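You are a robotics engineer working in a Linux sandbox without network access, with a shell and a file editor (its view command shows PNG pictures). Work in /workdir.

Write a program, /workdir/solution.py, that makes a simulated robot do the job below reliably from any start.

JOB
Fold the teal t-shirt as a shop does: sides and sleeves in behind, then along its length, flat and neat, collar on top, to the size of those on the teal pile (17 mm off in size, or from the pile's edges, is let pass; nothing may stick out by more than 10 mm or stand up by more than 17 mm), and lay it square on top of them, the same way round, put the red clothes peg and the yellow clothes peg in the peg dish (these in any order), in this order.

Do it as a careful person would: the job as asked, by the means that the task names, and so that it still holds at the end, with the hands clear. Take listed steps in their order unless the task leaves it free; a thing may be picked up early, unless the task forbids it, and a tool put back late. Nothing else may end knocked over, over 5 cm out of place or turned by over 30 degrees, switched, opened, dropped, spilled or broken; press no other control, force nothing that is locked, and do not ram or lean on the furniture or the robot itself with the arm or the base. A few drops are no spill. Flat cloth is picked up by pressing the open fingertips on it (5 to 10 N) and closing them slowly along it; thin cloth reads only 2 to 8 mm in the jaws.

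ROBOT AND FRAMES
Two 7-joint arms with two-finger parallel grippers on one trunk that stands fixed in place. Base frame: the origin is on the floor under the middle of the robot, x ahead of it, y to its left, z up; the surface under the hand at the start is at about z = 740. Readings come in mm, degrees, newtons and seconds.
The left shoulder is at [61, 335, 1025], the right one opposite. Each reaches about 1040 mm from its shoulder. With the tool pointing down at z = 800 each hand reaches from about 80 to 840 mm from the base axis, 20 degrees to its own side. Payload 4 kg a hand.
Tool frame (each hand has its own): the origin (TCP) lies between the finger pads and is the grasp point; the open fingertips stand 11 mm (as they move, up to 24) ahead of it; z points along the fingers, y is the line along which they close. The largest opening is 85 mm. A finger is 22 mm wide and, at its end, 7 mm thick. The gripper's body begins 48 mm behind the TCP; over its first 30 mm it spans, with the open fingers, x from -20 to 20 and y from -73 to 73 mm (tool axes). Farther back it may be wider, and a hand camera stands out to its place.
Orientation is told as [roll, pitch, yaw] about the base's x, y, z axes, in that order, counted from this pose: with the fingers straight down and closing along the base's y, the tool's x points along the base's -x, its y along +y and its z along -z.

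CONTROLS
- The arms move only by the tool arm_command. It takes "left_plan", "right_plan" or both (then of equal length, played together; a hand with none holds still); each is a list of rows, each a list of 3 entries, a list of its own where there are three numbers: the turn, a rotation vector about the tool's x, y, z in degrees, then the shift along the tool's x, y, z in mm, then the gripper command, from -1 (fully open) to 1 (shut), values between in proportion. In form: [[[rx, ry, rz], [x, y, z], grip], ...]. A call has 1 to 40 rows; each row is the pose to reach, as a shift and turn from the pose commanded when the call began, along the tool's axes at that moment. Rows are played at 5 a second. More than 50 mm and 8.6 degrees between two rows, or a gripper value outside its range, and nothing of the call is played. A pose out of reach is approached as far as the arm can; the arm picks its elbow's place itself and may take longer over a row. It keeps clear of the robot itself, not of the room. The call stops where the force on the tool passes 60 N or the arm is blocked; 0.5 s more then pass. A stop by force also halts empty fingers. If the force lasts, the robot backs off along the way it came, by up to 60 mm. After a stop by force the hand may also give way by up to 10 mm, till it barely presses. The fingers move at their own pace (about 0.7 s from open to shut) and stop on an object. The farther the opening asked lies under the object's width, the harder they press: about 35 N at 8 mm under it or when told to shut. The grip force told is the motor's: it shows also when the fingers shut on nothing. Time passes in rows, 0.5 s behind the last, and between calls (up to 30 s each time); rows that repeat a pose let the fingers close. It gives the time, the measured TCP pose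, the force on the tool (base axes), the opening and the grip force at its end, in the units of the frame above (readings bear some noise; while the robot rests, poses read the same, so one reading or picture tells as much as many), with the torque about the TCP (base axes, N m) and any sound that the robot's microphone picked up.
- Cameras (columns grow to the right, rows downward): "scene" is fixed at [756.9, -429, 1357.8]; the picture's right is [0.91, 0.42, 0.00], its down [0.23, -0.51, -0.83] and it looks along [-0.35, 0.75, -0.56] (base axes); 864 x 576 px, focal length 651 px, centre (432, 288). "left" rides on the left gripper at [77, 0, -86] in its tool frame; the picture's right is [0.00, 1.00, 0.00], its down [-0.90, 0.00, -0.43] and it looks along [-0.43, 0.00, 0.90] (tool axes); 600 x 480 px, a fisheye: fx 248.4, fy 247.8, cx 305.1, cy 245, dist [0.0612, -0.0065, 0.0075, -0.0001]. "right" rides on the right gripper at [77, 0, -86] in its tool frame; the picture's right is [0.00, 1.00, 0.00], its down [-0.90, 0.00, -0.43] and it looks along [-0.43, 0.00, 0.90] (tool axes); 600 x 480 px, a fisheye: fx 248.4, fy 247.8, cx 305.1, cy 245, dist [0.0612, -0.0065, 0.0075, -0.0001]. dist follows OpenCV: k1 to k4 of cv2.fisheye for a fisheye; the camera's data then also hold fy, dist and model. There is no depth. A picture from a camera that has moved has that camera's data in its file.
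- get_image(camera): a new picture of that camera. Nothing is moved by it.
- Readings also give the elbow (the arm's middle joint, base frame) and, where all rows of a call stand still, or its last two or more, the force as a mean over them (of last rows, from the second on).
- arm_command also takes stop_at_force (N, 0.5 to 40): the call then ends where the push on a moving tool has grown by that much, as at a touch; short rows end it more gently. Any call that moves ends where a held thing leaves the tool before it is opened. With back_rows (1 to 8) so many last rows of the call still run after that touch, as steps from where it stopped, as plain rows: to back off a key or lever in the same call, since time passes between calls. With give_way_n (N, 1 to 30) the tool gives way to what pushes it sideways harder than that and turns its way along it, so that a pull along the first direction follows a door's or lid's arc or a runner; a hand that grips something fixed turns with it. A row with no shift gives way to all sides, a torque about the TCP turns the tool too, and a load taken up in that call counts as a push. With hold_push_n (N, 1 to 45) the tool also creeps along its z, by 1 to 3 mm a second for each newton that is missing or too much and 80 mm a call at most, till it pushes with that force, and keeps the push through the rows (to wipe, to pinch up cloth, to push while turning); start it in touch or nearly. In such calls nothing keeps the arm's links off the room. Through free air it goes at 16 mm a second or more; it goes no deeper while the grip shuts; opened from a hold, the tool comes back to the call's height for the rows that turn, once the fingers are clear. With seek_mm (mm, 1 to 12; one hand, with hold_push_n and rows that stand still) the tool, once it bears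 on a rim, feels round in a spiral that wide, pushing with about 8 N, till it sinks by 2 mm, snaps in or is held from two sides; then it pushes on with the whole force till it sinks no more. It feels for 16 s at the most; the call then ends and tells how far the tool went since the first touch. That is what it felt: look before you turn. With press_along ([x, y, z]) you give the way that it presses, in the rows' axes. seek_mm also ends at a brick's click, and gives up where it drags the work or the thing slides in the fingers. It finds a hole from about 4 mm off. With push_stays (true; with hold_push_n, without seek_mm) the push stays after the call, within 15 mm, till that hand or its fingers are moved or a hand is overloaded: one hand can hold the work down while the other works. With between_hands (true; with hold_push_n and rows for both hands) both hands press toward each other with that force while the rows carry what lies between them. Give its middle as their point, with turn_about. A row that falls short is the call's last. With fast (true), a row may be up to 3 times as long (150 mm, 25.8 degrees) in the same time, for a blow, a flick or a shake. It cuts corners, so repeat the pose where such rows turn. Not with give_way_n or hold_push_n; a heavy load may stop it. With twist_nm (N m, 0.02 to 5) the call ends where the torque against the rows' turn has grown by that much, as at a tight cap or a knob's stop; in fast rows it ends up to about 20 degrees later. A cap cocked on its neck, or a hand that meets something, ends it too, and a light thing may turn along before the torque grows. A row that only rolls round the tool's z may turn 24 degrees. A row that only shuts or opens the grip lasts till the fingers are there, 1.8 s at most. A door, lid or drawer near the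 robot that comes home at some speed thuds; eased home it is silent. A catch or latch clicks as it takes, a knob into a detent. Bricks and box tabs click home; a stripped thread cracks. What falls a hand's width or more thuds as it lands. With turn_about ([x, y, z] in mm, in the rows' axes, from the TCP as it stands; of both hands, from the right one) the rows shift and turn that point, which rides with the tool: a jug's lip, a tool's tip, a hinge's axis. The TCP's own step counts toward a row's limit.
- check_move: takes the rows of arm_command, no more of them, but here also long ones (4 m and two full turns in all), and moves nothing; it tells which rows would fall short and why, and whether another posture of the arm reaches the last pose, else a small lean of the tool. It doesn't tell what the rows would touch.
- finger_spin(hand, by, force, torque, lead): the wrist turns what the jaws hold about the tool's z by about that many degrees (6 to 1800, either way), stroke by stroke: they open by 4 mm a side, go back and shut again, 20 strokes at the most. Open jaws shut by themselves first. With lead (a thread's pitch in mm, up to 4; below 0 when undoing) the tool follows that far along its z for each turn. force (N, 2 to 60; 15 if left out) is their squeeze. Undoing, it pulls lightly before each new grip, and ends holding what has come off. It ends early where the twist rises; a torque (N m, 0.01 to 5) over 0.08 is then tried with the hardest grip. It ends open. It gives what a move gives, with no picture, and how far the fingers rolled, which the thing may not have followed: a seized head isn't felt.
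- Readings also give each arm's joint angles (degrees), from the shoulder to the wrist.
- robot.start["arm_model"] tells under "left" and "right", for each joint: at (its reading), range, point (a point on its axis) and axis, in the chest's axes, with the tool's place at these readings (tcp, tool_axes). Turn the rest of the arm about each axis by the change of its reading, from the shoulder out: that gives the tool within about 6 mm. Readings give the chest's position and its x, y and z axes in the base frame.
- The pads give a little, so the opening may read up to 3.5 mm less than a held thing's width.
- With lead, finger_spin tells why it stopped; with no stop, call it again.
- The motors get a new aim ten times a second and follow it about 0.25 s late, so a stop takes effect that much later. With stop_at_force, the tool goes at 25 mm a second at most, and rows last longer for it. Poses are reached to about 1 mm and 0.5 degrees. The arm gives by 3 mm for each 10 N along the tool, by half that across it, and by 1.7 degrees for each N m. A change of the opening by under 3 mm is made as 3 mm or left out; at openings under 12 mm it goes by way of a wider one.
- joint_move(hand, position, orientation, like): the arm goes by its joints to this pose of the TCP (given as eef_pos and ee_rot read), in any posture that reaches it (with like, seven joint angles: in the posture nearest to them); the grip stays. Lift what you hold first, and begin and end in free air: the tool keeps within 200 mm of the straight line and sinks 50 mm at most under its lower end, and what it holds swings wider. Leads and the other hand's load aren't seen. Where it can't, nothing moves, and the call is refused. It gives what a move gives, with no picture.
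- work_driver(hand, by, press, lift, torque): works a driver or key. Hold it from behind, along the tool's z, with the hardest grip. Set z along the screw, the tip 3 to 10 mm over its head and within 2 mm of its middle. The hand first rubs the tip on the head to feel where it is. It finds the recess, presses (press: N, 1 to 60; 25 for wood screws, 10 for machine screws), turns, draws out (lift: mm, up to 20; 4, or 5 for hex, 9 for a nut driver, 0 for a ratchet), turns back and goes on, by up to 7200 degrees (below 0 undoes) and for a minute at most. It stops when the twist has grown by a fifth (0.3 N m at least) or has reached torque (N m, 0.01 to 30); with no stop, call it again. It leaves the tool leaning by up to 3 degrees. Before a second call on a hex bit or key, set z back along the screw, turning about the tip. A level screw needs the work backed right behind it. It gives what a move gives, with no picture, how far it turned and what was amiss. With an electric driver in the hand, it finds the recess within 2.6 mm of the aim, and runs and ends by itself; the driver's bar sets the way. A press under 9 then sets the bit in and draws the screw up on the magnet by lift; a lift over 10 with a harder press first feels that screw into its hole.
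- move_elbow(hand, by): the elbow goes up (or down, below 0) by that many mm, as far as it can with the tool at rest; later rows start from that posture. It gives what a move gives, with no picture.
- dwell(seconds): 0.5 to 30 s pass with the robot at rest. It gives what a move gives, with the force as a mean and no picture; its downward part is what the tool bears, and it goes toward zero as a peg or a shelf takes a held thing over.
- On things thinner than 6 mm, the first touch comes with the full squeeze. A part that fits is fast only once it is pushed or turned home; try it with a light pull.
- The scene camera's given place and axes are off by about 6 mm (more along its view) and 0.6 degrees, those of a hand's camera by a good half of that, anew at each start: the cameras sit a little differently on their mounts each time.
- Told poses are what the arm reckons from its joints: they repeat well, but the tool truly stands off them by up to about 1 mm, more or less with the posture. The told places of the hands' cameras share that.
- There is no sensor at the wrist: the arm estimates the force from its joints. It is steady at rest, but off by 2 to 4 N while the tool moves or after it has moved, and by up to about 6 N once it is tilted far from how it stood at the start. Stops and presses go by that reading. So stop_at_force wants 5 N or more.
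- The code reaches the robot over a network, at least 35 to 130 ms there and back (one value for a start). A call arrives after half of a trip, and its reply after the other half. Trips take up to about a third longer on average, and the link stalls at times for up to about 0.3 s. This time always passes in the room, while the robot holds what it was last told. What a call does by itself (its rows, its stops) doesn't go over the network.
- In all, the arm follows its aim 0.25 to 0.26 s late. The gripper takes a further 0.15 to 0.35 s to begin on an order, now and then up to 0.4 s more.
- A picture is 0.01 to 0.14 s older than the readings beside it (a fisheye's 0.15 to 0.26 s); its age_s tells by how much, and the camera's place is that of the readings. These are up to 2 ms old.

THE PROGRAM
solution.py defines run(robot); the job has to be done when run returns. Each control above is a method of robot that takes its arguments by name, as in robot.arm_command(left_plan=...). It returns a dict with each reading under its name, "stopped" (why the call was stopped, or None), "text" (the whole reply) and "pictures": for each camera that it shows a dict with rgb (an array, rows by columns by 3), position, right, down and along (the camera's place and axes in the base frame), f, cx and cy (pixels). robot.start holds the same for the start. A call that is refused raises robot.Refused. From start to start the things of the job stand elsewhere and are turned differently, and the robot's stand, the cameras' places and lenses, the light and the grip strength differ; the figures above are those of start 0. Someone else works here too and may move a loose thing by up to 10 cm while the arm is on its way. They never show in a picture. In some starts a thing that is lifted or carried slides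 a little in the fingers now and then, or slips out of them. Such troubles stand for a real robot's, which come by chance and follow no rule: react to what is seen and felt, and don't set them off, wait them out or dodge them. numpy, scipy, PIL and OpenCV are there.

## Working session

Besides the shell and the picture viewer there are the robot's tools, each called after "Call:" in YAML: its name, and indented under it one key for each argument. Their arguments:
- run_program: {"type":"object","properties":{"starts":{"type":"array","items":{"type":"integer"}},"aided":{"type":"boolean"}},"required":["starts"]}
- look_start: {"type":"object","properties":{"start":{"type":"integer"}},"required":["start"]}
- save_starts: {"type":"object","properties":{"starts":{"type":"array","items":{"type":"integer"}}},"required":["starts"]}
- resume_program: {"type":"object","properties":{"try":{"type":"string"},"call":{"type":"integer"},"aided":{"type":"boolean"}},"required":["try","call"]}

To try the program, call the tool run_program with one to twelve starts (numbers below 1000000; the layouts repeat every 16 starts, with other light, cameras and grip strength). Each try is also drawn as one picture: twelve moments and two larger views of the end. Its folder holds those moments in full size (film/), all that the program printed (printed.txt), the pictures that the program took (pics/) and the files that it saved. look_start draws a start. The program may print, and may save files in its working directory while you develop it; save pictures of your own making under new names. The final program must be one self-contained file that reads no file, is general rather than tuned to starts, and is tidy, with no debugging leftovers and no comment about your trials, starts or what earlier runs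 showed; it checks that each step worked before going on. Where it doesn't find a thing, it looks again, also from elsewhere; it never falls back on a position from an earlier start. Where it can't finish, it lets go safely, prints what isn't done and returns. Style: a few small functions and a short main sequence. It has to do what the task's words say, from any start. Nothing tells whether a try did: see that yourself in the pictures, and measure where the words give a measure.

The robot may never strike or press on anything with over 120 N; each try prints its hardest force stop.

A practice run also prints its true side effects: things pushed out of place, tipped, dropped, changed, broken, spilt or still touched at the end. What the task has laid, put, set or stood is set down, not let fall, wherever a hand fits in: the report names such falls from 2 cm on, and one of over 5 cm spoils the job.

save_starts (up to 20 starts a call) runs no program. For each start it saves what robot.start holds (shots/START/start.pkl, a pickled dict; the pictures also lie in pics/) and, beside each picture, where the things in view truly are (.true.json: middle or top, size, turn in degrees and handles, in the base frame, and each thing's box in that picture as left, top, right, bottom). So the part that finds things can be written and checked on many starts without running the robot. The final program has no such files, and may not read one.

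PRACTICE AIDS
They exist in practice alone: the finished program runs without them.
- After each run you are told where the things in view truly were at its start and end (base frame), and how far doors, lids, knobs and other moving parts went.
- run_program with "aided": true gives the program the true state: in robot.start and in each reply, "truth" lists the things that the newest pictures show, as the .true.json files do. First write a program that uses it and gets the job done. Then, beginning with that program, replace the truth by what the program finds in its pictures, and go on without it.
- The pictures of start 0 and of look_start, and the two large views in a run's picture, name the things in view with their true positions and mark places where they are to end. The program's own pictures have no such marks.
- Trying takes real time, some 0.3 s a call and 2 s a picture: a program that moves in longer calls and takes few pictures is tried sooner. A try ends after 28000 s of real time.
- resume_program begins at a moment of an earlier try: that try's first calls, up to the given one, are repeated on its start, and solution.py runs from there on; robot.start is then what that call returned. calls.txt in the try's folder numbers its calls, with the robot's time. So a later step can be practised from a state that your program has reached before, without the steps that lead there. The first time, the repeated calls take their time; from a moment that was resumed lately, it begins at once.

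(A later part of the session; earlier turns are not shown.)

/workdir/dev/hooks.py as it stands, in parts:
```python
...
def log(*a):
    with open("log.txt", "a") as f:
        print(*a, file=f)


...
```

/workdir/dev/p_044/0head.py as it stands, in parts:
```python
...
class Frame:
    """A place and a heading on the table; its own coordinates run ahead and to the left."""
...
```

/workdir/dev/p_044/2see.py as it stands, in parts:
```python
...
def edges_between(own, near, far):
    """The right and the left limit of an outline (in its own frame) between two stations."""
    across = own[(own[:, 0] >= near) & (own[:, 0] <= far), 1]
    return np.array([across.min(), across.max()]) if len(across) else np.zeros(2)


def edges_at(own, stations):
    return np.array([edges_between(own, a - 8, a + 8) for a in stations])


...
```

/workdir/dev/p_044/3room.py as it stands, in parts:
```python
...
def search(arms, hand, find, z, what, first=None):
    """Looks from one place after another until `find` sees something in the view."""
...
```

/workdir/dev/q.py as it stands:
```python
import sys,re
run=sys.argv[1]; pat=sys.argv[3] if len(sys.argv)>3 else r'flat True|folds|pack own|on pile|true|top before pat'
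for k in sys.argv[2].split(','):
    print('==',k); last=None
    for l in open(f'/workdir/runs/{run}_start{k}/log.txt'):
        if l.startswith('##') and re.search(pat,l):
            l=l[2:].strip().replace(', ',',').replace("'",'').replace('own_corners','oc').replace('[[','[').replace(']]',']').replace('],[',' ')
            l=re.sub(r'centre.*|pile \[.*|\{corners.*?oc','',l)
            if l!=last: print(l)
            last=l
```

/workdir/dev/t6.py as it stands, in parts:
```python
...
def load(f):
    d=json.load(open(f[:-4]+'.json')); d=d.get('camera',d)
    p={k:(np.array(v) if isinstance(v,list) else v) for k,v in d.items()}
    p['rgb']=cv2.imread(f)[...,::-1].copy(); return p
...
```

Call:
run_program:
  starts: [146,115,116,154,158,133,108,111,123,137,113,151]
  aided: true

```text
start 146: the program ran to its end; ended at 340 s after 144 calls; force stops 0; side effects: none; picture: runs/046_start146/film.png
truly, at the start (base frame, mm): teal t-shirt middle [566.0, 77.0, 766.0], its own corners (two of the hem, then the upper outer ends) [[585.0, 78.0, 741.0], [531.0, 117.0, 741.0], [497.0, 142.0, 745.0], [656.0, 36.0, 741.0]], the middle of its top edge [520.0, 182.0, 741.0], 24% lying open; clothes peg middle [453.0, 376.0, 747.0], turned 45.0 degrees; dish top [643.0, 417.0, 747.0], turned -53.0 degrees; clothes peg middle [417.0, 499.0, 747.0], turned 130.0 degrees; peg dish middle [643.0, 417.0, 761.0], turned -53.0 degrees
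truly, at the end (base frame, mm): teal t-shirt middle [661.0, -272.0, 814.0], its own corners (two of the hem, then the upper outer ends) [[755.0, -203.0, 809.0], [758.0, -315.0, 809.0], [717.0, -314.0, 812.0], [668.0, -258.0, 807.0]], the middle of its top edge [776.0, -285.0, 804.0], 29% lying open; clothes peg middle [642.0, 400.0, 754.0], turned 1.0 degrees; dish top [643.0, 417.0, 747.0], turned -53.0 degrees; clothes peg middle [645.0, 431.0, 754.0], turned -180.0 degrees; peg dish middle [643.0, 417.0, 761.0], turned -53.0 degrees; folded teal t-shirt middle [667.0, -279.0, 792.0], turned -92.0 degrees; folded teal t-shirt middle [673.0, -276.0, 771.0], turned -91.0 degrees; folded teal t-shirt middle [667.0, -284.0, 750.0], turned -94.0 degrees

start 115: the program ran to its end; ended at 438 s after 191 calls; force stops 0; side effects: none; picture: runs/046_start115/film.png
truly, at the start (base frame, mm): teal t-shirt middle [543.0, -102.0, 766.0], its own corners (two of the hem, then the upper outer ends) [[562.0, -107.0, 741.0], [521.0, -54.0, 741.0], [494.0, -21.0, 745.0], [618.0, -167.0, 741.0]], the middle of its top edge [528.0, 12.0, 741.0], 24% lying open; clothes peg middle [462.0, 229.0, 747.0], turned 34.0 degrees; dish top [624.0, 329.0, 747.0], turned -124.0 degrees; clothes peg middle [328.0, 382.0, 747.0], turned -129.0 degrees; peg dish middle [624.0, 329.0, 761.0], turned -124.0 degrees
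truly, at the end (base frame, mm): teal t-shirt middle [591.0, -459.0, 813.0], its own corners (two of the hem, then the upper outer ends) [[700.0, -373.0, 812.0], [704.0, -557.0, 803.0], [606.0, -513.0, 813.0], [638.0, -432.0, 807.0]], the middle of its top edge [696.0, -471.0, 809.0], 30% lying open; clothes peg middle [622.0, 310.0, 754.0], turned 1.0 degrees; dish top [623.0, 327.0, 747.0], turned -125.0 degrees; clothes peg middle [625.0, 342.0, 754.0], turned -179.0 degrees; peg dish middle [623.0, 327.0, 761.0], turned -125.0 degrees

start 116: the program ran to its end; ended at 459 s after 195 calls; force stops 0; side effects: none; picture: runs/046_start116/film.png
truly, at the start (base frame, mm): teal t-shirt middle [549.0, -172.0, 766.0], its own corners (two of the hem, then the upper outer ends) [[568.0, -171.0, 741.0], [516.0, -130.0, 741.0], [483.0, -104.0, 745.0], [638.0, -216.0, 741.0]], the middle of its top edge [507.0, -65.0, 741.0], 24% lying open; clothes peg middle [395.0, 103.0, 747.0], turned 13.0 degrees; dish top [608.0, 227.0, 747.0], turned -107.0 degrees; clothes peg middle [408.0, 193.0, 747.0], turned 41.0 degrees; peg dish middle [608.0, 227.0, 761.0], turned -107.0 degrees
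truly, at the end (base frame, mm): teal t-shirt middle [436.0, -517.0, 813.0], its own corners (two of the hem, then the upper outer ends) [[544.0, -476.0, 809.0], [516.0, -597.0, 815.0], [467.0, -501.0, 812.0], [458.0, -564.0, 808.0]], the middle of its top edge [549.0, -545.0, 805.0], 30% lying open; clothes peg middle [610.0, 210.0, 754.0], turned 1.0 degrees; dish top [609.0, 224.0, 747.0], turned -108.0 degrees; clothes peg middle [610.0, 237.0, 754.0], turned -2.0 degrees; folded teal t-shirt middle [449.0, -524.0, 771.0], turned -102.0 degrees; folded teal t-shirt middle [442.0, -527.0, 750.0], turned -104.0 degrees; peg dish middle [609.0, 224.0, 761.0], turned -108.0 degrees

start 154: the program ran to its end; ended at 452 s after 191 calls; force stops 0; side effects: none; picture: runs/046_start154/film.png
truly, at the start (base frame, mm): teal t-shirt middle [579.0, -41.0, 766.0], its own corners (two of the hem, then the upper outer ends) [[595.0, -52.0, 741.0], [576.0, 12.0, 741.0], [563.0, 52.0, 745.0], [626.0, -128.0, 741.0]], the middle of its top edge [606.0, 71.0, 741.0], 24% lying open; clothes peg middle [487.0, 287.0, 747.0], turned -90.0 degrees; dish top [666.0, 311.0, 747.0], turned -88.0 degrees; clothes peg middle [424.0, 460.0, 747.0], turned -66.0 degrees; peg dish middle [666.0, 311.0, 761.0], turned -88.0 degrees
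truly, at the end (base frame, mm): teal t-shirt middle [619.0, -503.0, 813.0], its own corners (two of the hem, then the upper outer ends) [[718.0, -431.0, 810.0], [723.0, -550.0, 808.0], [680.0, -543.0, 811.0], [662.0, -486.0, 808.0]], the middle of its top edge [731.0, -494.0, 806.0], 29% lying open; clothes peg middle [665.0, 289.0, 754.0], turned -2.0 degrees; dish top [667.0, 306.0, 747.0], turned -89.0 degrees; clothes peg middle [667.0, 319.0, 754.0], turned -1.0 degrees; folded teal t-shirt middle [624.0, -505.0, 792.0], turned -89.0 degrees; folded teal t-shirt middle [632.0, -500.0, 771.0], turned -89.0 degrees; folded teal t-shirt middle [628.0, -500.0, 750.0], turned -91.0 degrees; peg dish middle [667.0, 306.0, 761.0], turned -89.0 degrees

start 158: the program ran to its end; ended at 596 s after 231 calls; force stops 0; side effects: none; picture: runs/046_start158/film.png
truly, at the start (base frame, mm): teal t-shirt middle [531.0, -285.0, 766.0], its own corners (two of the hem, then the upper outer ends) [[549.0, -290.0, 741.0], [510.0, -236.0, 741.0], [484.0, -203.0, 745.0], [604.0, -351.0, 741.0]], the middle of its top edge [518.0, -171.0, 741.0], 24% lying open; clothes peg middle [537.0, -11.0, 747.0], turned -150.0 degrees; dish top [623.0, 127.0, 747.0], turned -55.0 degrees; clothes peg middle [300.0, 87.0, 747.0], turned 128.0 degrees; peg dish middle [623.0, 127.0, 761.0], turned -55.0 degrees
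truly, at the end (base frame, mm): teal t-shirt middle [476.0, -636.0, 814.0], its own corners (two of the hem, then the upper outer ends) [[571.0, -563.0, 806.0], [561.0, -721.0, 812.0], [526.0, -658.0, 807.0], [528.0, -637.0, 817.0]], the middle of its top edge [598.0, -649.0, 800.0], 32% lying open; clothes peg middle [624.0, 106.0, 754.0], turned 178.0 degrees; dish top [622.0, 123.0, 747.0], turned -55.0 degrees; clothes peg middle [622.0, 136.0, 754.0], turned 180.0 degrees; folded teal t-shirt middle [478.0, -637.0, 792.0], turned -96.0 degrees; folded teal t-shirt middle [484.0, -636.0, 771.0], turned -95.0 degrees; folded teal t-shirt middle [479.0, -634.0, 750.0], turned -95.0 degrees

start 133: the program ran to its end; ended at 374 s after 160 calls; force stops 0; side effects: none; picture: runs/046_start133/film.png
truly, at the start (base frame, mm): teal t-shirt middle [416.0, 34.0, 766.0], its own corners (two of the hem, then the upper outer ends) [[433.0, 27.0, 741.0], [403.0, 86.0, 741.0], [384.0, 123.0, 745.0], [478.0, -43.0, 741.0]], the middle of its top edge [423.0, 149.0, 741.0], 24% lying open; clothes peg middle [282.0, 321.0, 747.0], turned 61.0 degrees; dish top [422.0, 362.0, 747.0], turned -57.0 degrees; clothes peg middle [311.0, 523.0, 747.0], turned -28.0 degrees; peg dish middle [422.0, 362.0, 761.0], turned -57.0 degrees
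truly, at the end (base frame, mm): teal t-shirt middle [416.0, -352.0, 815.0], its own corners (two of the hem, then the upper outer ends) [[534.0, -327.0, 814.0], [488.0, -438.0, 811.0], [431.0, -391.0, 816.0], [411.0, -338.0, 807.0]], the middle of its top edge [521.0, -398.0, 804.0], 28% lying open; clothes peg middle [420.0, 340.0, 754.0], turned -2.0 degrees; dish top [422.0, 356.0, 747.0], turned -58.0 degrees; clothes peg middle [421.0, 369.0, 754.0], turned -1.0 degrees; folded teal t-shirt middle [425.0, -364.0, 792.0], turned -113.0 degrees; folded teal t-shirt middle [431.0, -360.0, 771.0], turned -112.0 degrees; folded teal t-shirt middle [423.0, -357.0, 750.0], turned -117.0 degrees; peg dish middle [422.0, 356.0, 761.0], turned -58.0 degrees

start 108: the program ran to its end; ended at 574 s after 212 calls; force stops 0; side effects: sh pile was pushed out of place; picture: runs/046_start108/film.png
truly, at the start (base frame, mm): teal t-shirt middle [581.0, -142.0, 766.0], its own corners (two of the hem, then the upper outer ends) [[597.0, -152.0, 741.0], [575.0, -89.0, 741.0], [560.0, -50.0, 745.0], [632.0, -227.0, 741.0]], the middle of its top edge [602.0, -29.0, 741.0], 24% lying open; clothes peg middle [403.0, 134.0, 747.0], turned -125.0 degrees; dish top [653.0, 126.0, 747.0], turned -107.0 degrees; clothes peg middle [373.0, 359.0, 747.0], turned -178.0 degrees; peg dish middle [653.0, 126.0, 761.0], turned -107.0 degrees
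truly, at the end (base frame, mm): teal t-shirt middle [611.0, -426.0, 812.0], its own corners (two of the hem, then the upper outer ends) [[619.0, -305.0, 828.0], [737.0, -420.0, 805.0], [646.0, -366.0, 817.0], [663.0, -413.0, 812.0]], the middle of its top edge [706.0, -362.0, 804.0], 30% lying open; clothes peg middle [652.0, 110.0, 754.0], turned 178.0 degrees; dish top [651.0, 125.0, 747.0], turned -108.0 degrees; clothes peg middle [652.0, 138.0, 754.0], turned -177.0 degrees; folded teal t-shirt middle [611.0, -391.0, 792.0], turned -54.0 degrees; folded teal t-shirt middle [612.0, -457.0, 771.0], turned -60.0 degrees; folded teal t-shirt middle [604.0, -457.0, 750.0], turned -64.0 degrees

start 111: the program ran to its end; ended at 494 s after 205 calls; force stops 0; side effects: none; picture: runs/046_start111/film.png
truly, at the start (base frame, mm): teal t-shirt middle [557.0, -162.0, 766.0], its own corners (two of the hem, then the upper outer ends) [[575.0, -168.0, 741.0], [539.0, -112.0, 741.0], [515.0, -76.0, 745.0], [626.0, -233.0, 741.0]], the middle of its top edge [552.0, -47.0, 741.0], 24% lying open; clothes peg middle [390.0, 31.0, 747.0], turned 24.0 degrees; dish top [688.0, 220.0, 747.0], turned -59.0 degrees; clothes peg middle [472.0, 171.0, 747.0], turned -28.0 degrees; peg dish middle [688.0, 220.0, 761.0], turned -59.0 degrees; folded teal t-shirt middle [646.0, -441.0, 792.0], turned -62.0 degrees; folded teal t-shirt middle [648.0, -438.0, 771.0], turned -61.0 degrees
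truly, at the end (base frame, mm): teal t-shirt middle [646.0, -438.0, 813.0], its own corners (two of the hem, then the upper outer ends) [[685.0, -331.0, 805.0], [767.0, -471.0, 814.0], [722.0, -410.0, 809.0], [701.0, -430.0, 810.0]], the middle of its top edge [747.0, -373.0, 801.0], 32% lying open; clothes peg middle [687.0, 202.0, 754.0], turned -1.0 degrees; dish top [689.0, 219.0, 747.0], turned -60.0 degrees; clothes peg middle [687.0, 233.0, 754.0], turned 0.0 degrees; folded teal t-shirt middle [646.0, -441.0, 792.0], turned -62.0 degrees; folded teal t-shirt middle [648.0, -438.0, 771.0], turned -61.0 degrees; folded teal t-shirt middle [646.0, -447.0, 750.0], turned -64.0 degrees; peg dish middle [689.0, 219.0, 761.0], turned -60.0 degrees

start 123: the program ran to its end; ended at 376 s after 141 calls; force stops 0; side effects: none; picture: runs/046_start123/film.png
truly, at the start (base frame, mm): teal t-shirt middle [425.0, -211.0, 766.0], its own corners (two of the hem, then the upper outer ends) [[443.0, -214.0, 741.0], [400.0, -163.0, 741.0], [372.0, -132.0, 745.0], [503.0, -271.0, 741.0]], the middle of its top edge [404.0, -98.0, 741.0], 24% lying open; clothes peg middle [279.0, 66.0, 747.0], turned -66.0 degrees; dish top [484.0, 90.0, 747.0], turned -106.0 degrees; clothes peg middle [384.0, 235.0, 747.0], turned -26.0 degrees; peg dish middle [484.0, 90.0, 761.0], turned -106.0 degrees
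truly, at the end (base frame, mm): teal t-shirt middle [553.0, -259.0, 753.0], its own corners (two of the hem, then the upper outer ends) [[621.0, -230.0, 768.0], [649.0, -205.0, 754.0], [488.0, -287.0, 752.0], [517.0, -256.0, 772.0]], the middle of its top edge [385.0, -276.0, 742.0], 37% lying open; clothes peg middle [485.0, 68.0, 754.0], turned 3.0 degrees; dish top [485.0, 85.0, 747.0], turned -108.0 degrees; clothes peg middle [485.0, 101.0, 754.0], turned -6.0 degrees; folded teal t-shirt middle [468.0, -633.0, 792.0], turned -60.0 degrees; folded teal t-shirt middle [469.0, -630.0, 771.0], turned -59.0 degrees
Not done: the cloth was lost or an arm was stopped

start 137: the program ran to its end; ended at 546 s after 194 calls; force stops 0; side effects: none; picture: runs/046_start137/film.png
truly, at the start (base frame, mm): teal t-shirt middle [614.0, -313.0, 766.0], its own corners (two of the hem, then the upper outer ends) [[630.0, -324.0, 741.0], [610.0, -260.0, 741.0], [597.0, -220.0, 745.0], [662.0, -400.0, 741.0]], the middle of its top edge [639.0, -201.0, 741.0], 24% lying open; clothes peg middle [472.0, -69.0, 747.0], turned 143.0 degrees; dish top [652.0, 130.0, 747.0], turned -69.0 degrees; clothes peg middle [524.0, 135.0, 747.0], turned -99.0 degrees; peg dish middle [652.0, 130.0, 761.0], turned -69.0 degrees
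truly, at the end (base frame, mm): teal t-shirt middle [576.0, -165.0, 745.0], its own corners (two of the hem, then the upper outer ends) [[801.0, -10.0, 742.0], [798.0, -314.0, 744.0], [436.0, -336.0, 744.0], [476.0, 18.0, 741.0]], the middle of its top edge [380.0, -170.0, 742.0], 93% lying open; clothes peg middle [421.0, 174.0, 747.0], turned -179.0 degrees; dish top [652.0, 130.0, 747.0], turned -69.0 degrees; clothes peg middle [529.0, 214.0, 747.0], turned 0.0 degrees

start 113: the program ran to its end; ended at 462 s after 171 calls; force stops 0; side effects: none; picture: runs/046_start113/film.png
truly, at the start (base frame, mm): teal t-shirt middle [646.0, -252.0, 766.0], its own corners (two of the hem, then the upper outer ends) [[665.0, -251.0, 741.0], [611.0, -212.0, 741.0], [576.0, -188.0, 745.0], [736.0, -292.0, 741.0]], the middle of its top edge [599.0, -147.0, 741.0], 24% lying open; clothes peg middle [550.0, -60.0, 747.0], turned -25.0 degrees; dish top [741.0, 118.0, 747.0], turned -108.0 degrees; clothes peg middle [525.0, 164.0, 747.0], turned -98.0 degrees; peg dish middle [741.0, 118.0, 761.0], turned -108.0 degrees; folded teal t-shirt middle [616.0, -579.0, 792.0], turned -71.0 degrees
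truly, at the end (base frame, mm): teal t-shirt middle [513.0, -168.0, 754.0], its own corners (two of the hem, then the upper outer ends) [[415.0, -102.0, 756.0], [413.0, -228.0, 759.0], [497.0, -126.0, 759.0], [505.0, -191.0, 759.0]], the middle of its top edge [396.0, -178.0, 742.0], 29% lying open; clothes peg middle [739.0, 99.0, 754.0], turned -1.0 degrees; dish top [741.0, 116.0, 747.0], turned -109.0 degrees; clothes peg middle [739.0, 130.0, 754.0], turned -1.0 degrees; folded teal t-shirt middle [616.0, -579.0, 792.0], turned -71.0 degrees; folded teal t-shirt middle [620.0, -574.0, 771.0], turned -70.0 degrees
Not done: the folded t-shirt is not of the pile's size

start 151: the program ran to its end; ended at 366 s after 162 calls; force stops 0; side effects: none; picture: runs/046_start151/film.png
truly, at the start (base frame, mm): teal t-shirt middle [392.0, 24.0, 766.0], its own corners (two of the hem, then the upper outer ends) [[411.0, 24.0, 741.0], [358.0, 65.0, 741.0], [324.0, 90.0, 745.0], [481.0, -19.0, 741.0]], the middle of its top edge [348.0, 130.0, 741.0], 24% lying open; clothes peg middle [343.0, 257.0, 747.0], turned 159.0 degrees; dish top [588.0, 356.0, 747.0], turned -92.0 degrees; clothes peg middle [329.0, 536.0, 747.0], turned 33.0 degrees; peg dish middle [588.0, 356.0, 761.0], turned -92.0 degrees
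truly, at the end (base frame, mm): teal t-shirt middle [443.0, -360.0, 813.0], its own corners (two of the hem, then the upper outer ends) [[545.0, -269.0, 801.0], [541.0, -420.0, 813.0], [489.0, -419.0, 817.0], [453.0, -343.0, 809.0]], the middle of its top edge [554.0, -375.0, 804.0], 28% lying open; clothes peg middle [588.0, 340.0, 754.0], turned 178.0 degrees; dish top [588.0, 356.0, 747.0], turned -92.0 degrees; clothes peg middle [586.0, 370.0, 754.0], turned 8.0 degrees; folded teal t-shirt middle [453.0, -368.0, 792.0], turned -96.0 degrees; folded teal t-shirt middle [452.0, -376.0, 750.0], turned -98.0 degrees; peg dish middle [588.0, 356.0, 761.0], turned -92.0 degrees
```

```bash
cd /workdir; cat dev/q2.py | head -30; K="146 115 116 154 158 133 108 111 123 137 113 151"; python dev/q2.py 046 $K; python dev/q.py 046 $K 'TROUBLE|NOT ARR.*None|top before|on pile' 2>&1 | cut -c1-230 | head -70
```

```text
import sys,re,ast,numpy as np
run=sys.argv[1]
for k in sys.argv[2].split(','):
    L=open(f'/workdir/runs/{run}_start{k}/log.txt').read().split('\n')
    out=[]
    for i,l in enumerate(L):
        if l.startswith('## variant'): out.append(l[11:])
        if l.startswith('## folds') and L[i+1].startswith('##   true'):
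            e=np.array(ast.literal_eval(l.split('edges')[1].strip())); d=ast.literal_eval(re.search(r'\{.*\}',L[i+1]).group(0)); oc=np.array(d['own_corners'])
            out.append('w%s c%d'%(np.diff(e).ravel()[[1,3,4,5]].tolist(),oc[0,1]-oc[1,1]))
        if l.startswith('## on pile') and L[i+1].startswith('##   true'):
            e=np.array(ast.literal_eval(l.split('edges')[1].split('pile')[0].strip())); d=ast.literal_eval(re.search(r'\{.*\}',L[i+1]).group(0)); oc=np.array(d['own_corners'])
            out.append('PILE w%s c%d top %s'%(np.diff(e).ravel().tolist(),oc[0,1]-oc[1,1],L[i+1].split('top')[-1]))
    print(k,' | '.join(o for j,o in enumerate(out) if j!=1).replace(', ',','))
146 [11] | w[172,174,176,176] c79 | PILE w[178,180,187,193,186] c112 top  832.0
== 146
on pile True print [2,-4] turn -0.7 a [-115,119] edges [-86,92 -86,94 -87,100 -90,103 -91,95] 
```

```bash
cd /workdir; K=146,115,116,154,158,133,108,111,123,137,113,151; python dev/q2.py 046 $K; python dev/q.py 046 $K 'TROUBLE|NOT ARR.*None|top before|on pile|pack own' 2>&1 | cut -c1-200 | head -90; cat dev/fm.py dev/cl.py
```

```text
146 [11] | w[172,174,176,176] c79 | PILE w[178,180,187,193,186] c112 top  832.0
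115 [17] | w[190,190,188,187] c104 | PILE w[181,184,202,218,213] c184 top  833.0
116 [23] | w[200,207,204,203] c92 | PILE w[195,196,204,203,202] c125 top  834.0
154 [11] | w[180,185,184,184] c91 | PILE w[179,179,187,200,202] c119 top  831.0
158 [17] | w[205,202,197,195] c96 | PILE w[195,198,210,219,206] c157 top  835.0
133 [23] | w[188,189,188,184] c93 | PILE w[182,178,183,187,178] c120 top  835.0
108 [11] | w[173,181,179,180] c48 | PILE w[178,201,210,216,215] c163 top  837.0
111 [17] | w[198,197,192,192] c112 | PILE w[185,193,207,217,225] c162 top  837.0
123 [23]
137 [11]
113 [17] | w[214,215,210,204] c126
151 [23] | w[190,190,190,188] c97 | PILE w[183,181,187,189,188] c151 top  831.0
== 146
pack own a [-213,3] edges [-87,92 -83,94 -81,94 -79,95 -78,95 -75,95] fold skew vs shirt 4.9
top before pat 834.0 
on pile True print [2,-4] turn -0.7 a [-115,119] edges [-86,92 -86,94 -87,100 -90,103 -91,95] 
== 115
pack own a [-221,2] edges [-93,94 -94,95 -97,94 -98,93 -99,92 -102,92] fold skew vs shirt 1.2
top before pat 833.0 
on pile True print [-10,-7] turn 0.4 a [-112,111] edges [-89,92 -90,94 -100,102 -110,108 -110,103] 
== 116
pack own a [-211,1] edges [-103,99 -102,102 -102,104 -101,103 -99,102 -96,100] fold skew vs shirt -1.8
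top before pat 834.0 
on pile True print [-6,2] turn 1.2 a [-115,121] edges [-98,97 -98,98 -103,101 -103,100 -100,102] 
== 154
pack own a [-211,2] edges [-92,94 -91,94 -91,93 -89,91 -91,90 -91,89] fold skew vs shirt 1.9
top before pat 835.0 
on pile True print [0,2] turn 2.3 a [-110,120] edges [-87,92 -89,90 -93,94 -99,101 -100,102] 
== 158
pack own a [-216,2] edges [-98,99 -97,102 -98,106 -99,106 -96,109 -92,107] fold skew vs shirt 2.1
top before pat 836.0 
on pile True print [4,1] turn 2.9 a [-113,127] edges [-97,98 -100,98 -106,104 -109,110 -107,99] 
== 133
pack own a [-210,2] edges [-93,94 -94,95 -94,95 -94,95 -95,94 -97,94] fold skew vs shirt 0.6
top before pat 836.0 
on pile True print [-4,4] turn 1.4 a [-117,112] edges [-86,96 -84,94 -85,98 -86,101 -81,97] 
== 108
TROUBLE in carry the cloth was lost or an arm was stopped
TROUBLE in lay_by_hem the cloth was lost or an arm was stopped
pack own a [-207,2] edges [-92,92 -91,91 -90,90 -89,88 -86,86 -82,86] fold skew vs shirt 0.6
top before pat 836.0 
on pile False print [-1,-6] turn -8.6 a [-127,121] edges [-88,90 -95,106 -103,107 -107,109 -108,107] 
== 111
pack own a [-213,2] edges [-96,97 -97,97 -96,101 -96,102 -100,99 -101,98] fold skew vs shirt 1.4
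top before pat 838.0 
on pile False print [5,11] turn 5.1 a [-111,128] edges [-90,95 -95,98 -103,104 -109,108 -117,108] 
== 123
TROUBLE in carry the cloth was lost or an arm was stopped
TROUBLE in fold_over the cloth was lost or an arm was stopped
TROUBLE in fold_sides the cloth was lost or an arm was stopped
TROUBLE in fold_and_stack the cloth was lost or an arm was stopped
== 137
== 113
TROUBLE in measure_pack the folded t-shirt is not of the piles size
TROUBLE in fold_and_stack the folded t-shirt is not of the piles size
== 151
pack own a [-213,2] edges [-94,98 -92,98 -92,99 -90,101 -88,103 -86,105] fold skew vs shirt 2.4
top before pat 832.0 
on pile True print [-6,6] turn 2.5 a [-116,117] edges [-89,94 -83,98 -85,102 -86,103 -84,104] 
import glob,cv2,numpy as np,sys
# fm.py run k1,k2 [n] [w]: the last n overlays of each start, one row each
run=sys.argv[1]; n=int(sys.argv[3]) if len(sys.argv)>3 else 5; w=int(sys.argv[4]) if len(sys.argv)>4 else 200; per=int(sys.argv[5]) if len(sys.argv)>5 else 2
rows=[]
for k in sys.argv[2].split(','):
    ims=[]
    for f in sorted(glob.glob(f'/workdir/runs/{run}_start{k}/dbg_*.png'))[-n:]:
        im=cv2.imread(f); c=im.shape[0]//5 if im.shape[0]>420 else 50
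        im=cv2.resize(im[c:im.shape[0]-c,c:im.shape[0]-c],(w,w),interpolation=cv2.INTER_AREA); cv2.putText(im,k,(w-32,w-6),0,0.5,(255,0,0),2); ims.append(im)
    while len(ims)<n: ims.append(np.zeros((w,w,3),np.uint8))
    rows.append(np.hstack(ims))
while len(rows)%per: rows.append(rows[0]*0)
cv2.imwrite('/workdir/pics/m.png',np.vstack([np.hstack(rows[i:i+per]) for i in range(0,len(rows),per)]))
import sys,glob,pickle,json,cv2,numpy as np,os
exec(''.join(open(f).read() for f in sorted(glob.glob('/workdir/dev/p/*.py'))))
def pic(f):
    j=json.load(open(f[:-4]+'.json')); j=j.get('camera',j) if isinstance(j.get('camera'),dict) else j
    d={k:(np.array(v) if isinstance(v,list) else v) for k,v in j.items()}; d['rgb']=cv2.imread(f)[...,::-1].copy(); return d
def ortho(p,frame,a0,a1,b,z,cell=0.6):
    A,B=np.meshgrid(np.arange(a1,a0,-cell),np.arange(b,-b,-cell),indexing='ij')
    pts=np.concatenate([frame.base(np.stack([A,B],-1)),np.full(A.shape+(1,),z)],-1)
    im=cv2.remap(p['rgb'],pixels(p,pts).astype(np.float32),None,cv2.INTER_CUBIC)
    g=im[...,1].astype(np.float32); m=np.median(g[(im[...,1]>1.2*im[...,0])])
    return np.uint8(np.clip((g/m-0.55)*330,0,255))
def nth(d,n):
    c=sum('get_image' in l for l in open(d+'/calls.txt') if l.split()[0].isdigit() and int(l.split()[0])<=n)
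    return [x for x in sorted(glob.glob(d+'/pics/*.png')) if not os.path.basename(x).startswith('000')][c-1]
if __name__=='__main__':
    ims=[]
    for r in sys.argv[1].split(','):
        run,k=r.split(':'); d=f'/workdir/runs/{run}_start{k}'
        f=sorted(glob.glob(d+'/state_*_fold_length.pkl'))[-1]; st=pickle.load(open(f,'rb')); n=int(f.split('state_')[1][:3])
        p=nth(d,n)
        a=st['args'][0]; im=ortho(pic(p),Frame(a[1],a[2]),-445,25,115,752,0.7); cv2.putText(im,k,(5,20),0,0.7,0,2); ims.append(im)
    n=int(sys.argv[2]) if len(sys.argv)>2 else 6
    while len(ims)%n: ims.append(ims[0]*0)
    cv2.imwrite('/workdir/pics/m.png',np.vstack([np.hstack(ims[i:i+n]) for i in range(0,len(ims),n)]))
```

```bash
cd /workdir; python dev/fm.py 046 146,115,116,154,158,133,108,111,113,151 4 210 2; cp pics/m.png pics/m1.png; python dev/cl.py 046:146,046:115,046:116,046:154,046:158,046:133,046:108,046:111,046:113,046:151 5; python -c "
import cv2;im=cv2.imread('pics/m.png');cv2.imwrite('pics/m.png',cv2.resize(im,None,fx=0.8,fy=0.8,interpolation=cv2.INTER_AREA))"
```

```text
(no output)
```

View /workdir/pics/m1.png

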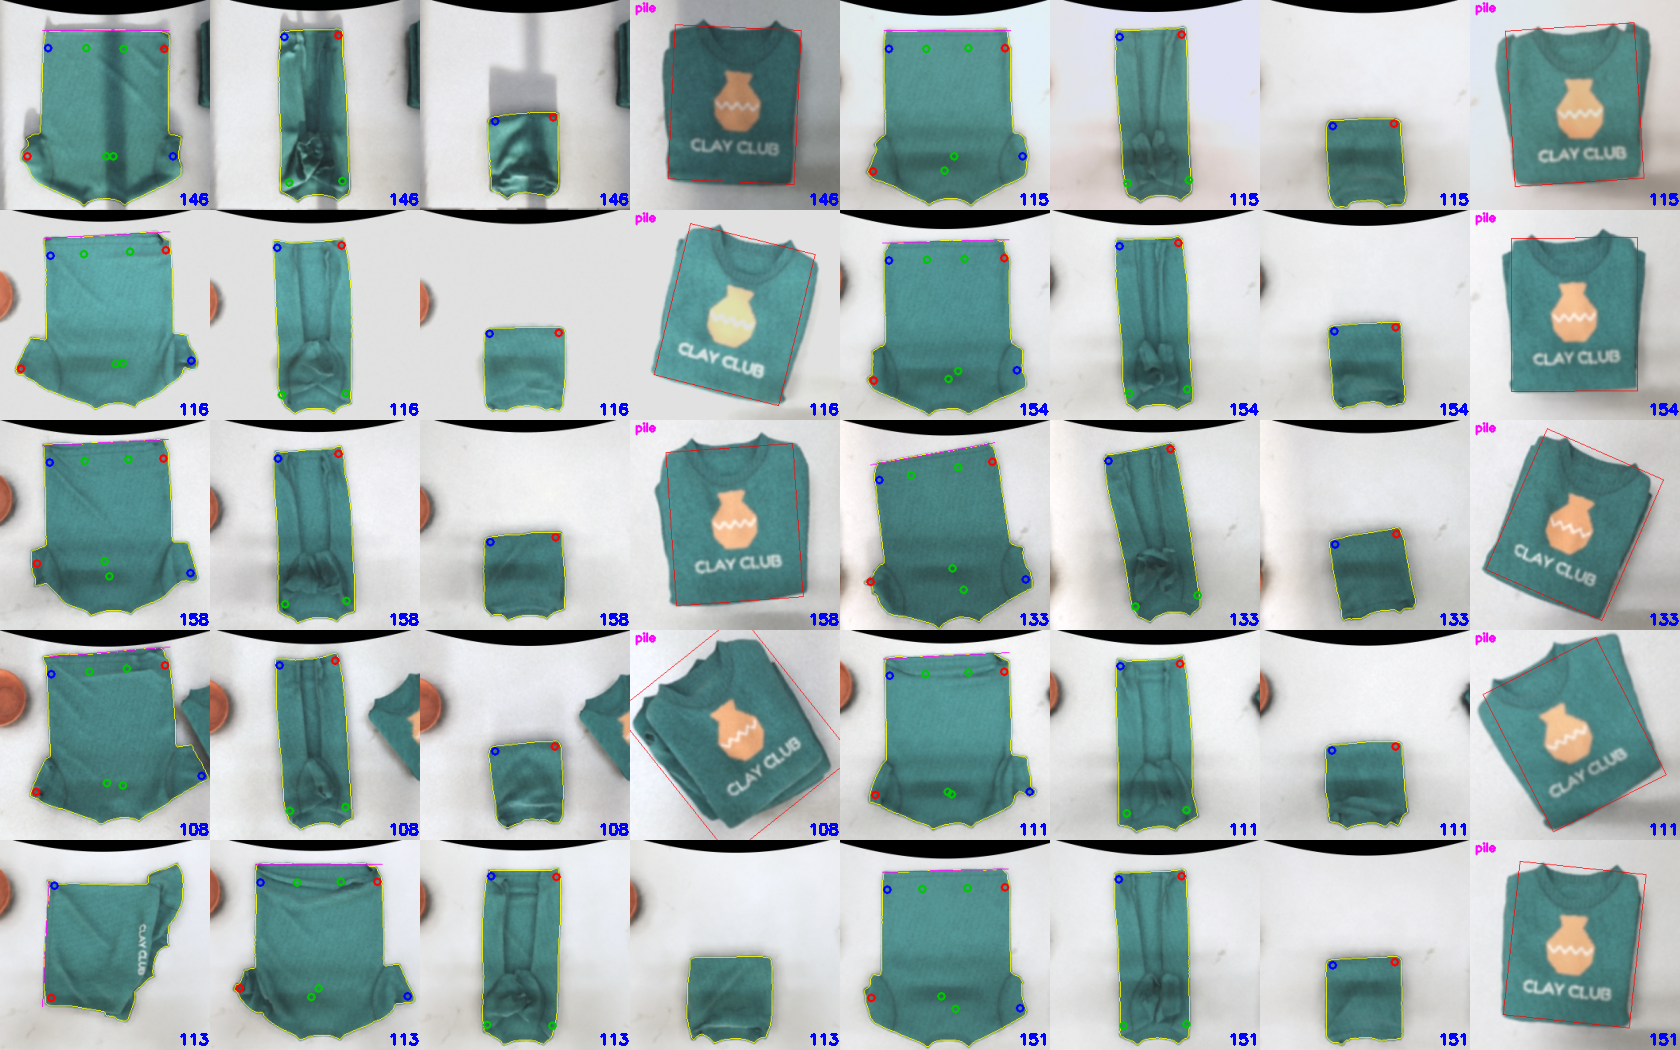

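View /workdir/pics/m.png

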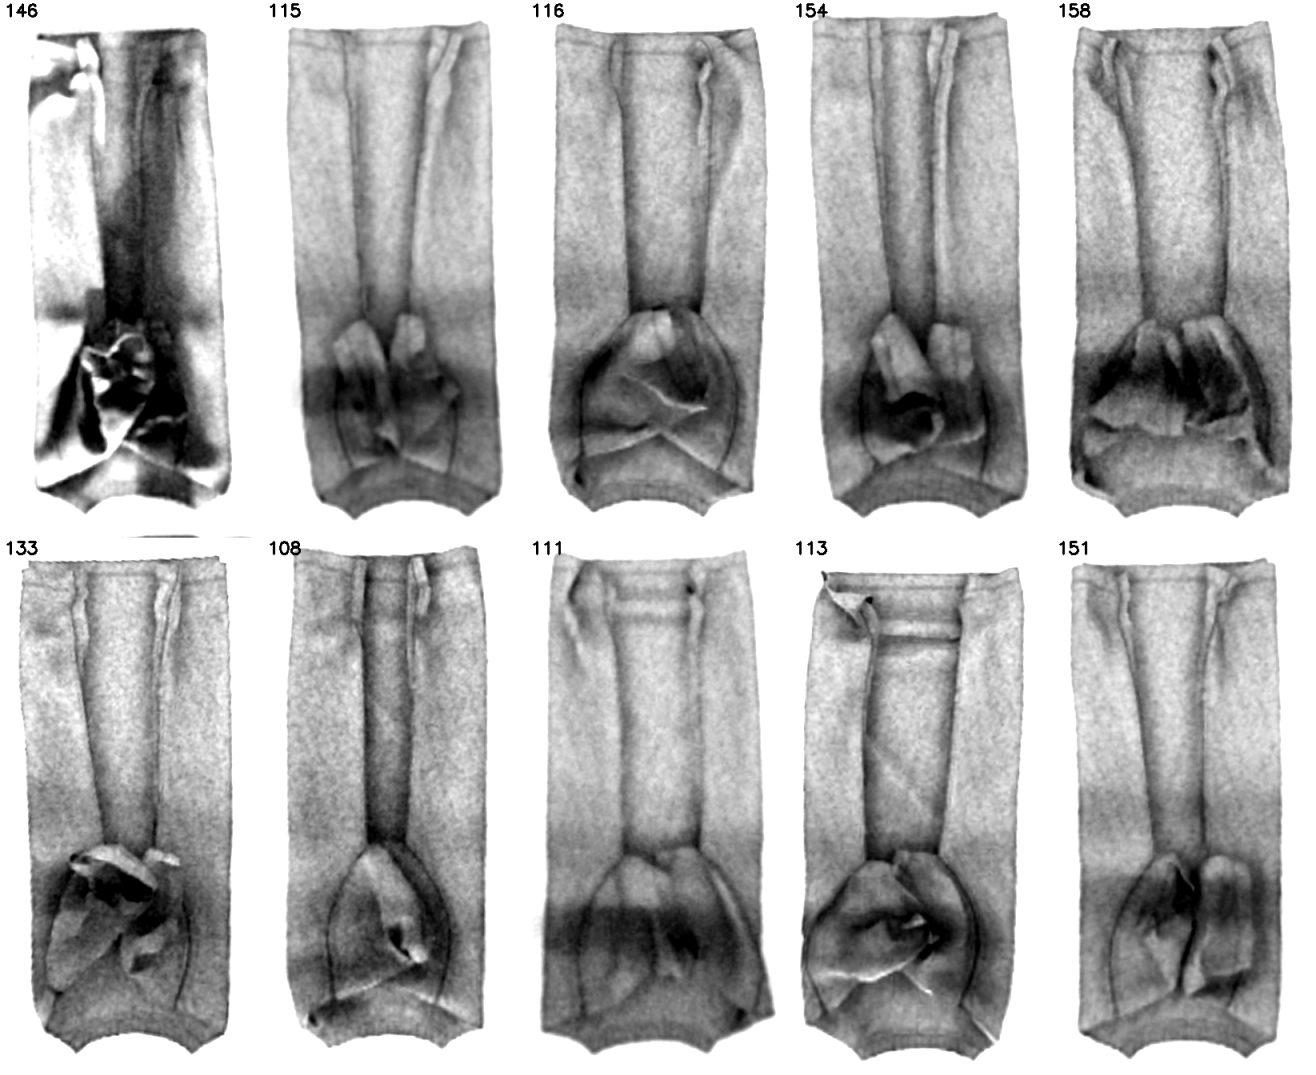

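```bash
cd /workdir; cat > dev/q3.py <<'E'
import sys,re,ast,glob,pickle,numpy as np
exec(''.join(open(f).read() for f in sorted(glob.glob('/workdir/dev/p/*.py'))))
run=sys.argv[1]
for k in sys.argv[2].split(','):
    d=f'/workdir/runs/{run}_start{k}'
    fs=sorted(glob.glob(d+'/state_*_fold_sides.pkl')); fl=sorted(glob.glob(d+'/state_*_fold_length.pkl'))
    if not fl: continue
    a=pickle.load(open(fs[-1],'rb')); b=pickle.load(open(fl[-1],'rb'))
    flat,own=a['args'][1],b['args'][1]; sh=Frame(*a['args'][0][1:])
    L=open(d+'/log.txt').read().split('## fold_sides')[-1].split('## fold_length')[0].split('\n')
    rows=[(l.split()[1],ast.literal_eval(re.search(r'\[.*?\]',l).group(0)),float(l.split(' w ')[1].split()[0])) for l in L if re.match(r'  \d',l)]
    g=[r for r in rows if r[1][6]==0]
    out=[]
    for i in (0,4):
        for j in (0,1):
            p,q=sh.own(g[i+j][1][:2]),sh.own(g[i+j+2][1][:2]); side=np.sign(p[1])
            e=edges_between(own,p[0]-6,p[0]+6)[int(side>0)]
            out.append('%s a%d b%d nom%d err%+d w%.1f/%.1f'%(g[i+j][0],p[0],p[1],(p[1]+q[1])/2,side*(e-(p[1]+q[1])/2),g[i+j][2],g[i+j+2][2]))
    print(k,'flatw',np.diff(edges_at(flat,(-45,-130,-210))).ravel().round(),' | '.join(out))
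E
python dev/q3.py 046 146,115,116,154,158,133,108,111,113,151; awk '/## fold_sides/{p=1} p{print; n++} n>22{exit}' runs/046_start123/log.txt | cut -c1-170
```

```text
146 flatw [318. 316. 320.] R a-44 b-146 nom-95 err-27 w4.3/4.3 | L a-315 b-170 nom-96 err-9 w4.7/4.3 | L a-45 b143 nom95 err-6 w2.5/2.5 | R a-316 b195 nom95 err-12 w3.2/3.2
115 flatw [318. 318. 320.] R a-44 b-146 nom-99 err-18 w3.6/3.6 | L a-316 b-185 nom-99 err-12 w3.6/3.2 | L a-45 b145 nom99 err-2 w2.0/2.0 | R a-352 b189 nom99 err-17 w6.4/3.6
116 flatw [317. 319. 319.] R a-44 b-146 nom-102 err-11 w2.8/2.8 | L a-325 b-197 nom-101 err-16 w5.2/3.2 | L a-45 b144 nom102 err-8 w4.3/2.8 | R a-323 b230 nom102 err-3 w4.1/2.4
154 flatw [316. 314. 312.] R a-44 b-146 nom-95 err-17 w5.0/4.3 | L a-327 b-170 nom-96 err-7 w5.9/5.3 | L a-45 b143 nom95 err+0 w2.0/2.0 | R a-346 b190 nom96 err-11 w6.3/3.6
158 flatw [312. 315. 317.] R a-44 b-142 nom-98 err-17 w3.9/3.9 | L a-336 b-201 nom-99 err-4 w1.6/1.6 | L a-45 b141 nom98 err-1 w1.6/1.2 | R a-297 b183 nom98 err-2 w4.8/2.8
133 flatw [313. 317. 320.] R a-45 b-145 nom-101 err-17 w3.1/3.1 | L a-350 b-180 nom-101 err-17 w5.7/3.6 | L a-44 b141 nom101 err+0 w2.3/2.3 | R a-293 b204 nom101 err-11 w3.1/3.1
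108 flatw [312. 317. 318.] R a-45 b-142 nom-94 err-13 w3.7/3.7 | L a-328 b-214 nom-94 err-15 w2.8/2.8 | L a-45 b142 nom94 err-8 w4.7/3.1 | R a-337 b203 nom94 err-4 w4.3/4.3
111 flatw [314. 315. 315.] R a-44 b-144 nom-98 err-12 w4.0/3.3 | L a-349 b-196 nom-99 err-4 w3.6/3.6 | L a-44 b143 nom98 err-7 w2.3/2.3 | R a-343 b189 nom98 err-3 w4.3/4.0
113 flatw [318. 320. 324.] R a-44 b-145 nom-100 err-9 w1.9/1.9 | L a-333 b-222 nom-100 err-18 w3.5/3.2 | L a-45 b146 nom100 err-1 w1.6/1.6 | R a-311 b199 nom100 err+5 w5.1/1.9
151 flatw [320. 322. 324.] R a-45 b-149 nom-102 err-19 w4.4/4.1 | L a-347 b-183 nom-101 err-16 w3.7/3.1 | L a-45 b145 nom101 err-4 w4.4/2.0 | R a-316 b190 nom102 err-12 w4.1/3.7
## fold_sides t=276 call 93 05:38
  279.2 R n7 [440, -480, 1020, 180, 0, 0, 85, -4] err 1.9 w 84.9 F [1, 0, -1] j [-16, 15, 6, 92, -2, 73, 23] real 3
  286.3 R n27 [762, -388, 850, 201, 9, 1, 28, -4] err 1.2 w 27.6 F [0, 0, -1] j [-5, 57, 0, 47, -2, 68, 26] real 7
  286.3 L n27 [510, -474, 850, 144, 29, -36, 28, -11] err 1.8 w 28.5 F [-1, -1, -2] j [59, 70, -17, 38, 42, 32, -51] real 7
  294.2 R n7 [762, -388, 738, 201, 3, 1, 0, -2] err 4.6 w 3.7 F [-1, 2, 5] j [-5, 69, 0, 40, -2, 68, 27] real 75
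  294.2 L n7 [510, -474, 738, 144, 41, -30, 0, -11] err 3.5 w 3.7 F [-1, 0, 2] j [70, 81, 4, 34, 50, 31, -72] real 75
  297.8 R n9 [750, -301, 748, 201, 3, 1, 0, -2] err 1.7 w 3.7 F [0, 0, 0] j [2, 66, 1, 46, -2, 65, 19] real 40
  297.8 L n9 [484, -284, 748, 144, 29, -18, 0, -11] err 1.0 w 3.7 F [2, 0, 0] j [62, 59, -1, 75, 49, 24, -68] real 40
  299.2 R n1 [750, -301, 748, 201, 3, 1, 28, -2] err 2.2 w 27.6 F [0, 0, 0] j [2, 66, 1, 46, -2, 65, 19] real 16
  299.2 L n1 [484, -284, 748, 144, 29, -18, 28, -11] err 1.6 w 27.6 F [0, -1, 0] j [62, 59, -1, 75, 49, 24, -68] real 16
  300.7 R n4 [742, -280, 808, 201, 3, 1, 28, -2] err 1.8 w 27.6 F [0, 0, 0] j [4, 61, 1, 46, -2, 70, 17] real 14
  300.7 L n4 [498, -265, 808, 144, 29, -18, 28, -11] err 1.5 w 27.6 F [0, -1, -2] j [57, 52, -7, 76, 48, 29, -62] real 14
  305.5 L n20 [440, 480, 1020, 180, 0, 0, 28, -11] err 0.8 w 27.6 F [1, -2, 0] j [-35, 17, -19, 88, 5, 76, 16] real 6
  305.5 R n20 [440, -480, 1020, 180, 0, 0, 28, -2] err 1.9 w 27.6 F [1, 0, 0] j [-16, 14, 8, 90, -2, 75, 23] real 6
  310.1 L n17 [724, -100, 850, 147, 18, -17, 28, -11] err 1.0 w 27.6 F [1, -2, -2] j [22, 61, -24, 46, 19, 51, -6] real 5
  310.1 R n17 [440, -56, 850, 186, 15, 2, 28, -2] err 2.0 w 27.6 F [0, 0, -1] j [40, 26, -2, 111, 18, 32, -50] real 5
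  313.8 L n7 [724, -100, 738, 147, 18, -11, 0, -11] err 2.5 w 1.6 F [0, -2, 2] j [26, 70, -20, 44, 24, 48, -10] real 27
  313.8 R n7 [440, -56, 738, 186, 15, 2, 0, -11] err 5.2 w 1.2 F [-1, 2, 9] j [45, 40, 5, 115, 22, 14, -56] real 27
  318.4 L n13 [735, -182, 748, 147, 24, -11, 0, -11] err 0.7 w 1.6 F [0, -2, -2] j [37, 76, -13, 28, 23, 51, -14] real 53
  318.4 R n13 [473, -299, 748, 186, 9, -4, 0, -11] err 1.3 w 0.0 F [-1, 0, -1] j [9, 36, 1, 120, 20, 17, -21] real 53
## TROUBLE in carry the cloth was lost or an arm was stopped
## TROUBLE in fold_over the cloth was lost or an arm was stopped
## TROUBLE in fold_sides the cloth was lost or an arm was stopped
```

```bash
cd /workdir; grep -n -E '^##' runs/046_start108/log.txt | cut -c1-150 | head -60; echo; grep -E '^## (flat|hem|lay_by|smooth|take)' runs/046_start137/log.txt | cut -c1-170
```

```text
1:## variant [11]
14:## felt 799.5 seen 807.0
20:## room near 252 left 490 pile [594.7, -441.1, 23.3, 218.1, 179.0, 799.5] dish [654, 129, 68] hem [750, -126, 0] cam [-1.0, 3.2, 7.5]
23:## pick_peg t=42 call 26 05:18
36:## spread_shirt t=63 call 42 05:19
39:## dbg 1 call 45
41:## take_both_ends t=69 call 45 05:19
48:## dbg 2 call 52
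52:## lay_by_tips t=107 call 54 05:23
65:## dbg 3 call 62
67:## take_new_tip t=131 call 62 05:25
72:## lay_by_tips t=142 call 64 05:26
85:## dbg 4 call 72
87:## take_new_tip t=167 call 72 05:29
92:## lay_by_tips t=175 call 74 05:29
105:## dbg 5 call 82
107:## hem [644, -154] 356
108:## lay_by_hem t=200 call 82 05:32
117:## TROUBLE in carry the cloth was lost or an arm was stopped
118:## TROUBLE in lay_by_hem the cloth was lost or an arm was stopped
119:## put_down t=220 call 85 05:34
127:## dbg 6 call 93
129:## take_both_ends t=240 call 93 05:36
136:## dbg 7 call 100
140:## lay_by_tips t=273 call 102 05:40
153:## dbg 8 call 110
155:## hem [622, -97] 6
156:## lay_by_hem t=297 call 110 05:43
173:## dbg 9 call 120
175:## hem [572, 22] 84
176:## lay_by_hem t=334 call 120 05:46
193:## dbg 10 call 130
195:## hem [748, -136] 3
196:## flat False length 404 body [[-156, 157], [-159, 157], [-197, 157]] neck [-68, 62] chest [-235, 213]
197:## smooth_hem t=375 call 130 05:49
204:## dbg 11 call 135
206:## hem [772, -132] 4
207:## flat True length 429 body [[-156, 156], [-158, 159], [-157, 161]] neck [-68, 69] chest [-229, 220]
208:## fold_sides t=391 call 135 05:49
234:## dbg 12 call 150
236:## folds a [-420, 15] edges [[-79, 82], [-80, 90], [-81, 88], [-83, 90], [-83, 88], [-76, 84]]
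237:##   true {'own_corners': [[-2, 30], [2, -17], [-316, 49], [-340, -29]], 'neck': [-415, 6]} top 779.0
238:## fold_length t=447 call 150 05:52
251:## dbg 13 call 158
253:## folds a [-415, -205] edges [[-81, 88], [-86, 87], [-88, 91], [-89, 92], [-87, 92], [-89, 91]]
254:##   true {'own_corners': [[-414, 28], [-409, -20], [-309, 50], [-335, -28]], 'neck': [-409, 5]} top 780.0
255:## pack [565.5, -145.0, 5.1, 183.3]
256:##   pack own a [-207, 2] edges [[-92, 92], [-91, 91], [-90, 90], [-89, 88], [-86, 86], [-82, 86]] fold skew vs shirt 0.6
257:##   true {'own_corners': [[-207, 27], [-202, -20], [-102, 48], [-128, -29]], 'neck': [-202, 5]}
260:## lay_on_pile t=482 call 162 05:54
275:## top before pat 836.0 centre [611.0, -425.0, 813.0] call 170
276:## pat_flat t=507 call 170 05:57
281:## on pile False print [-1, -6] turn -8.6 a [-127, 121] edges [[-88, 90], [-95, 106], [-103, 107], [-107, 109], [-108, 107]] pile [610, -423, 38, 
282:##   true {'corners': [[91, -115], [101, 83], [-97, 92], [-103, -81]], 'own_corners': [[80, 87], [101, -76], [64, 23], [48, -25]], 'neck': [113, -
283:## put_down t=525 call 176 05:58
286:## put_peg_in_dish t=527 call 178 05:58
287:## pick_peg t=527 call 178 05:58
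300:## in dish red True
301:## put_peg_in_dish t=550 call 195 05:58
302:## pick_peg t=550 call 195 05:58

## take_both_ends t=96 call 61 05:19
## lay_by_tips t=129 call 70 05:23
## take_new_tip t=153 call 78 05:25
## lay_by_tips t=162 call 80 05:25
## take_new_tip t=186 call 88 05:28
## lay_by_tips t=199 call 90 05:29
## take_new_tip t=222 call 98 05:31
## lay_by_tips t=233 call 100 05:32
## take_both_ends t=256 call 108 05:34
## lay_by_tips t=287 call 117 05:38
## take_new_tip t=311 call 125 05:41
## lay_by_tips t=319 call 127 05:42
## take_new_tip t=341 call 135 05:44
## lay_by_tips t=349 call 137 05:45
## take_new_tip t=376 call 147 05:47
## lay_by_tips t=388 call 149 05:48
## take_both_ends t=411 call 157 05:51
## lay_by_tips t=443 call 166 05:54
## take_new_tip t=467 call 174 05:56
## lay_by_tips t=479 call 176 05:57
## hem [720, -150] 358
## lay_by_hem t=502 call 184 05:59
## hem [806, -164] -2
```

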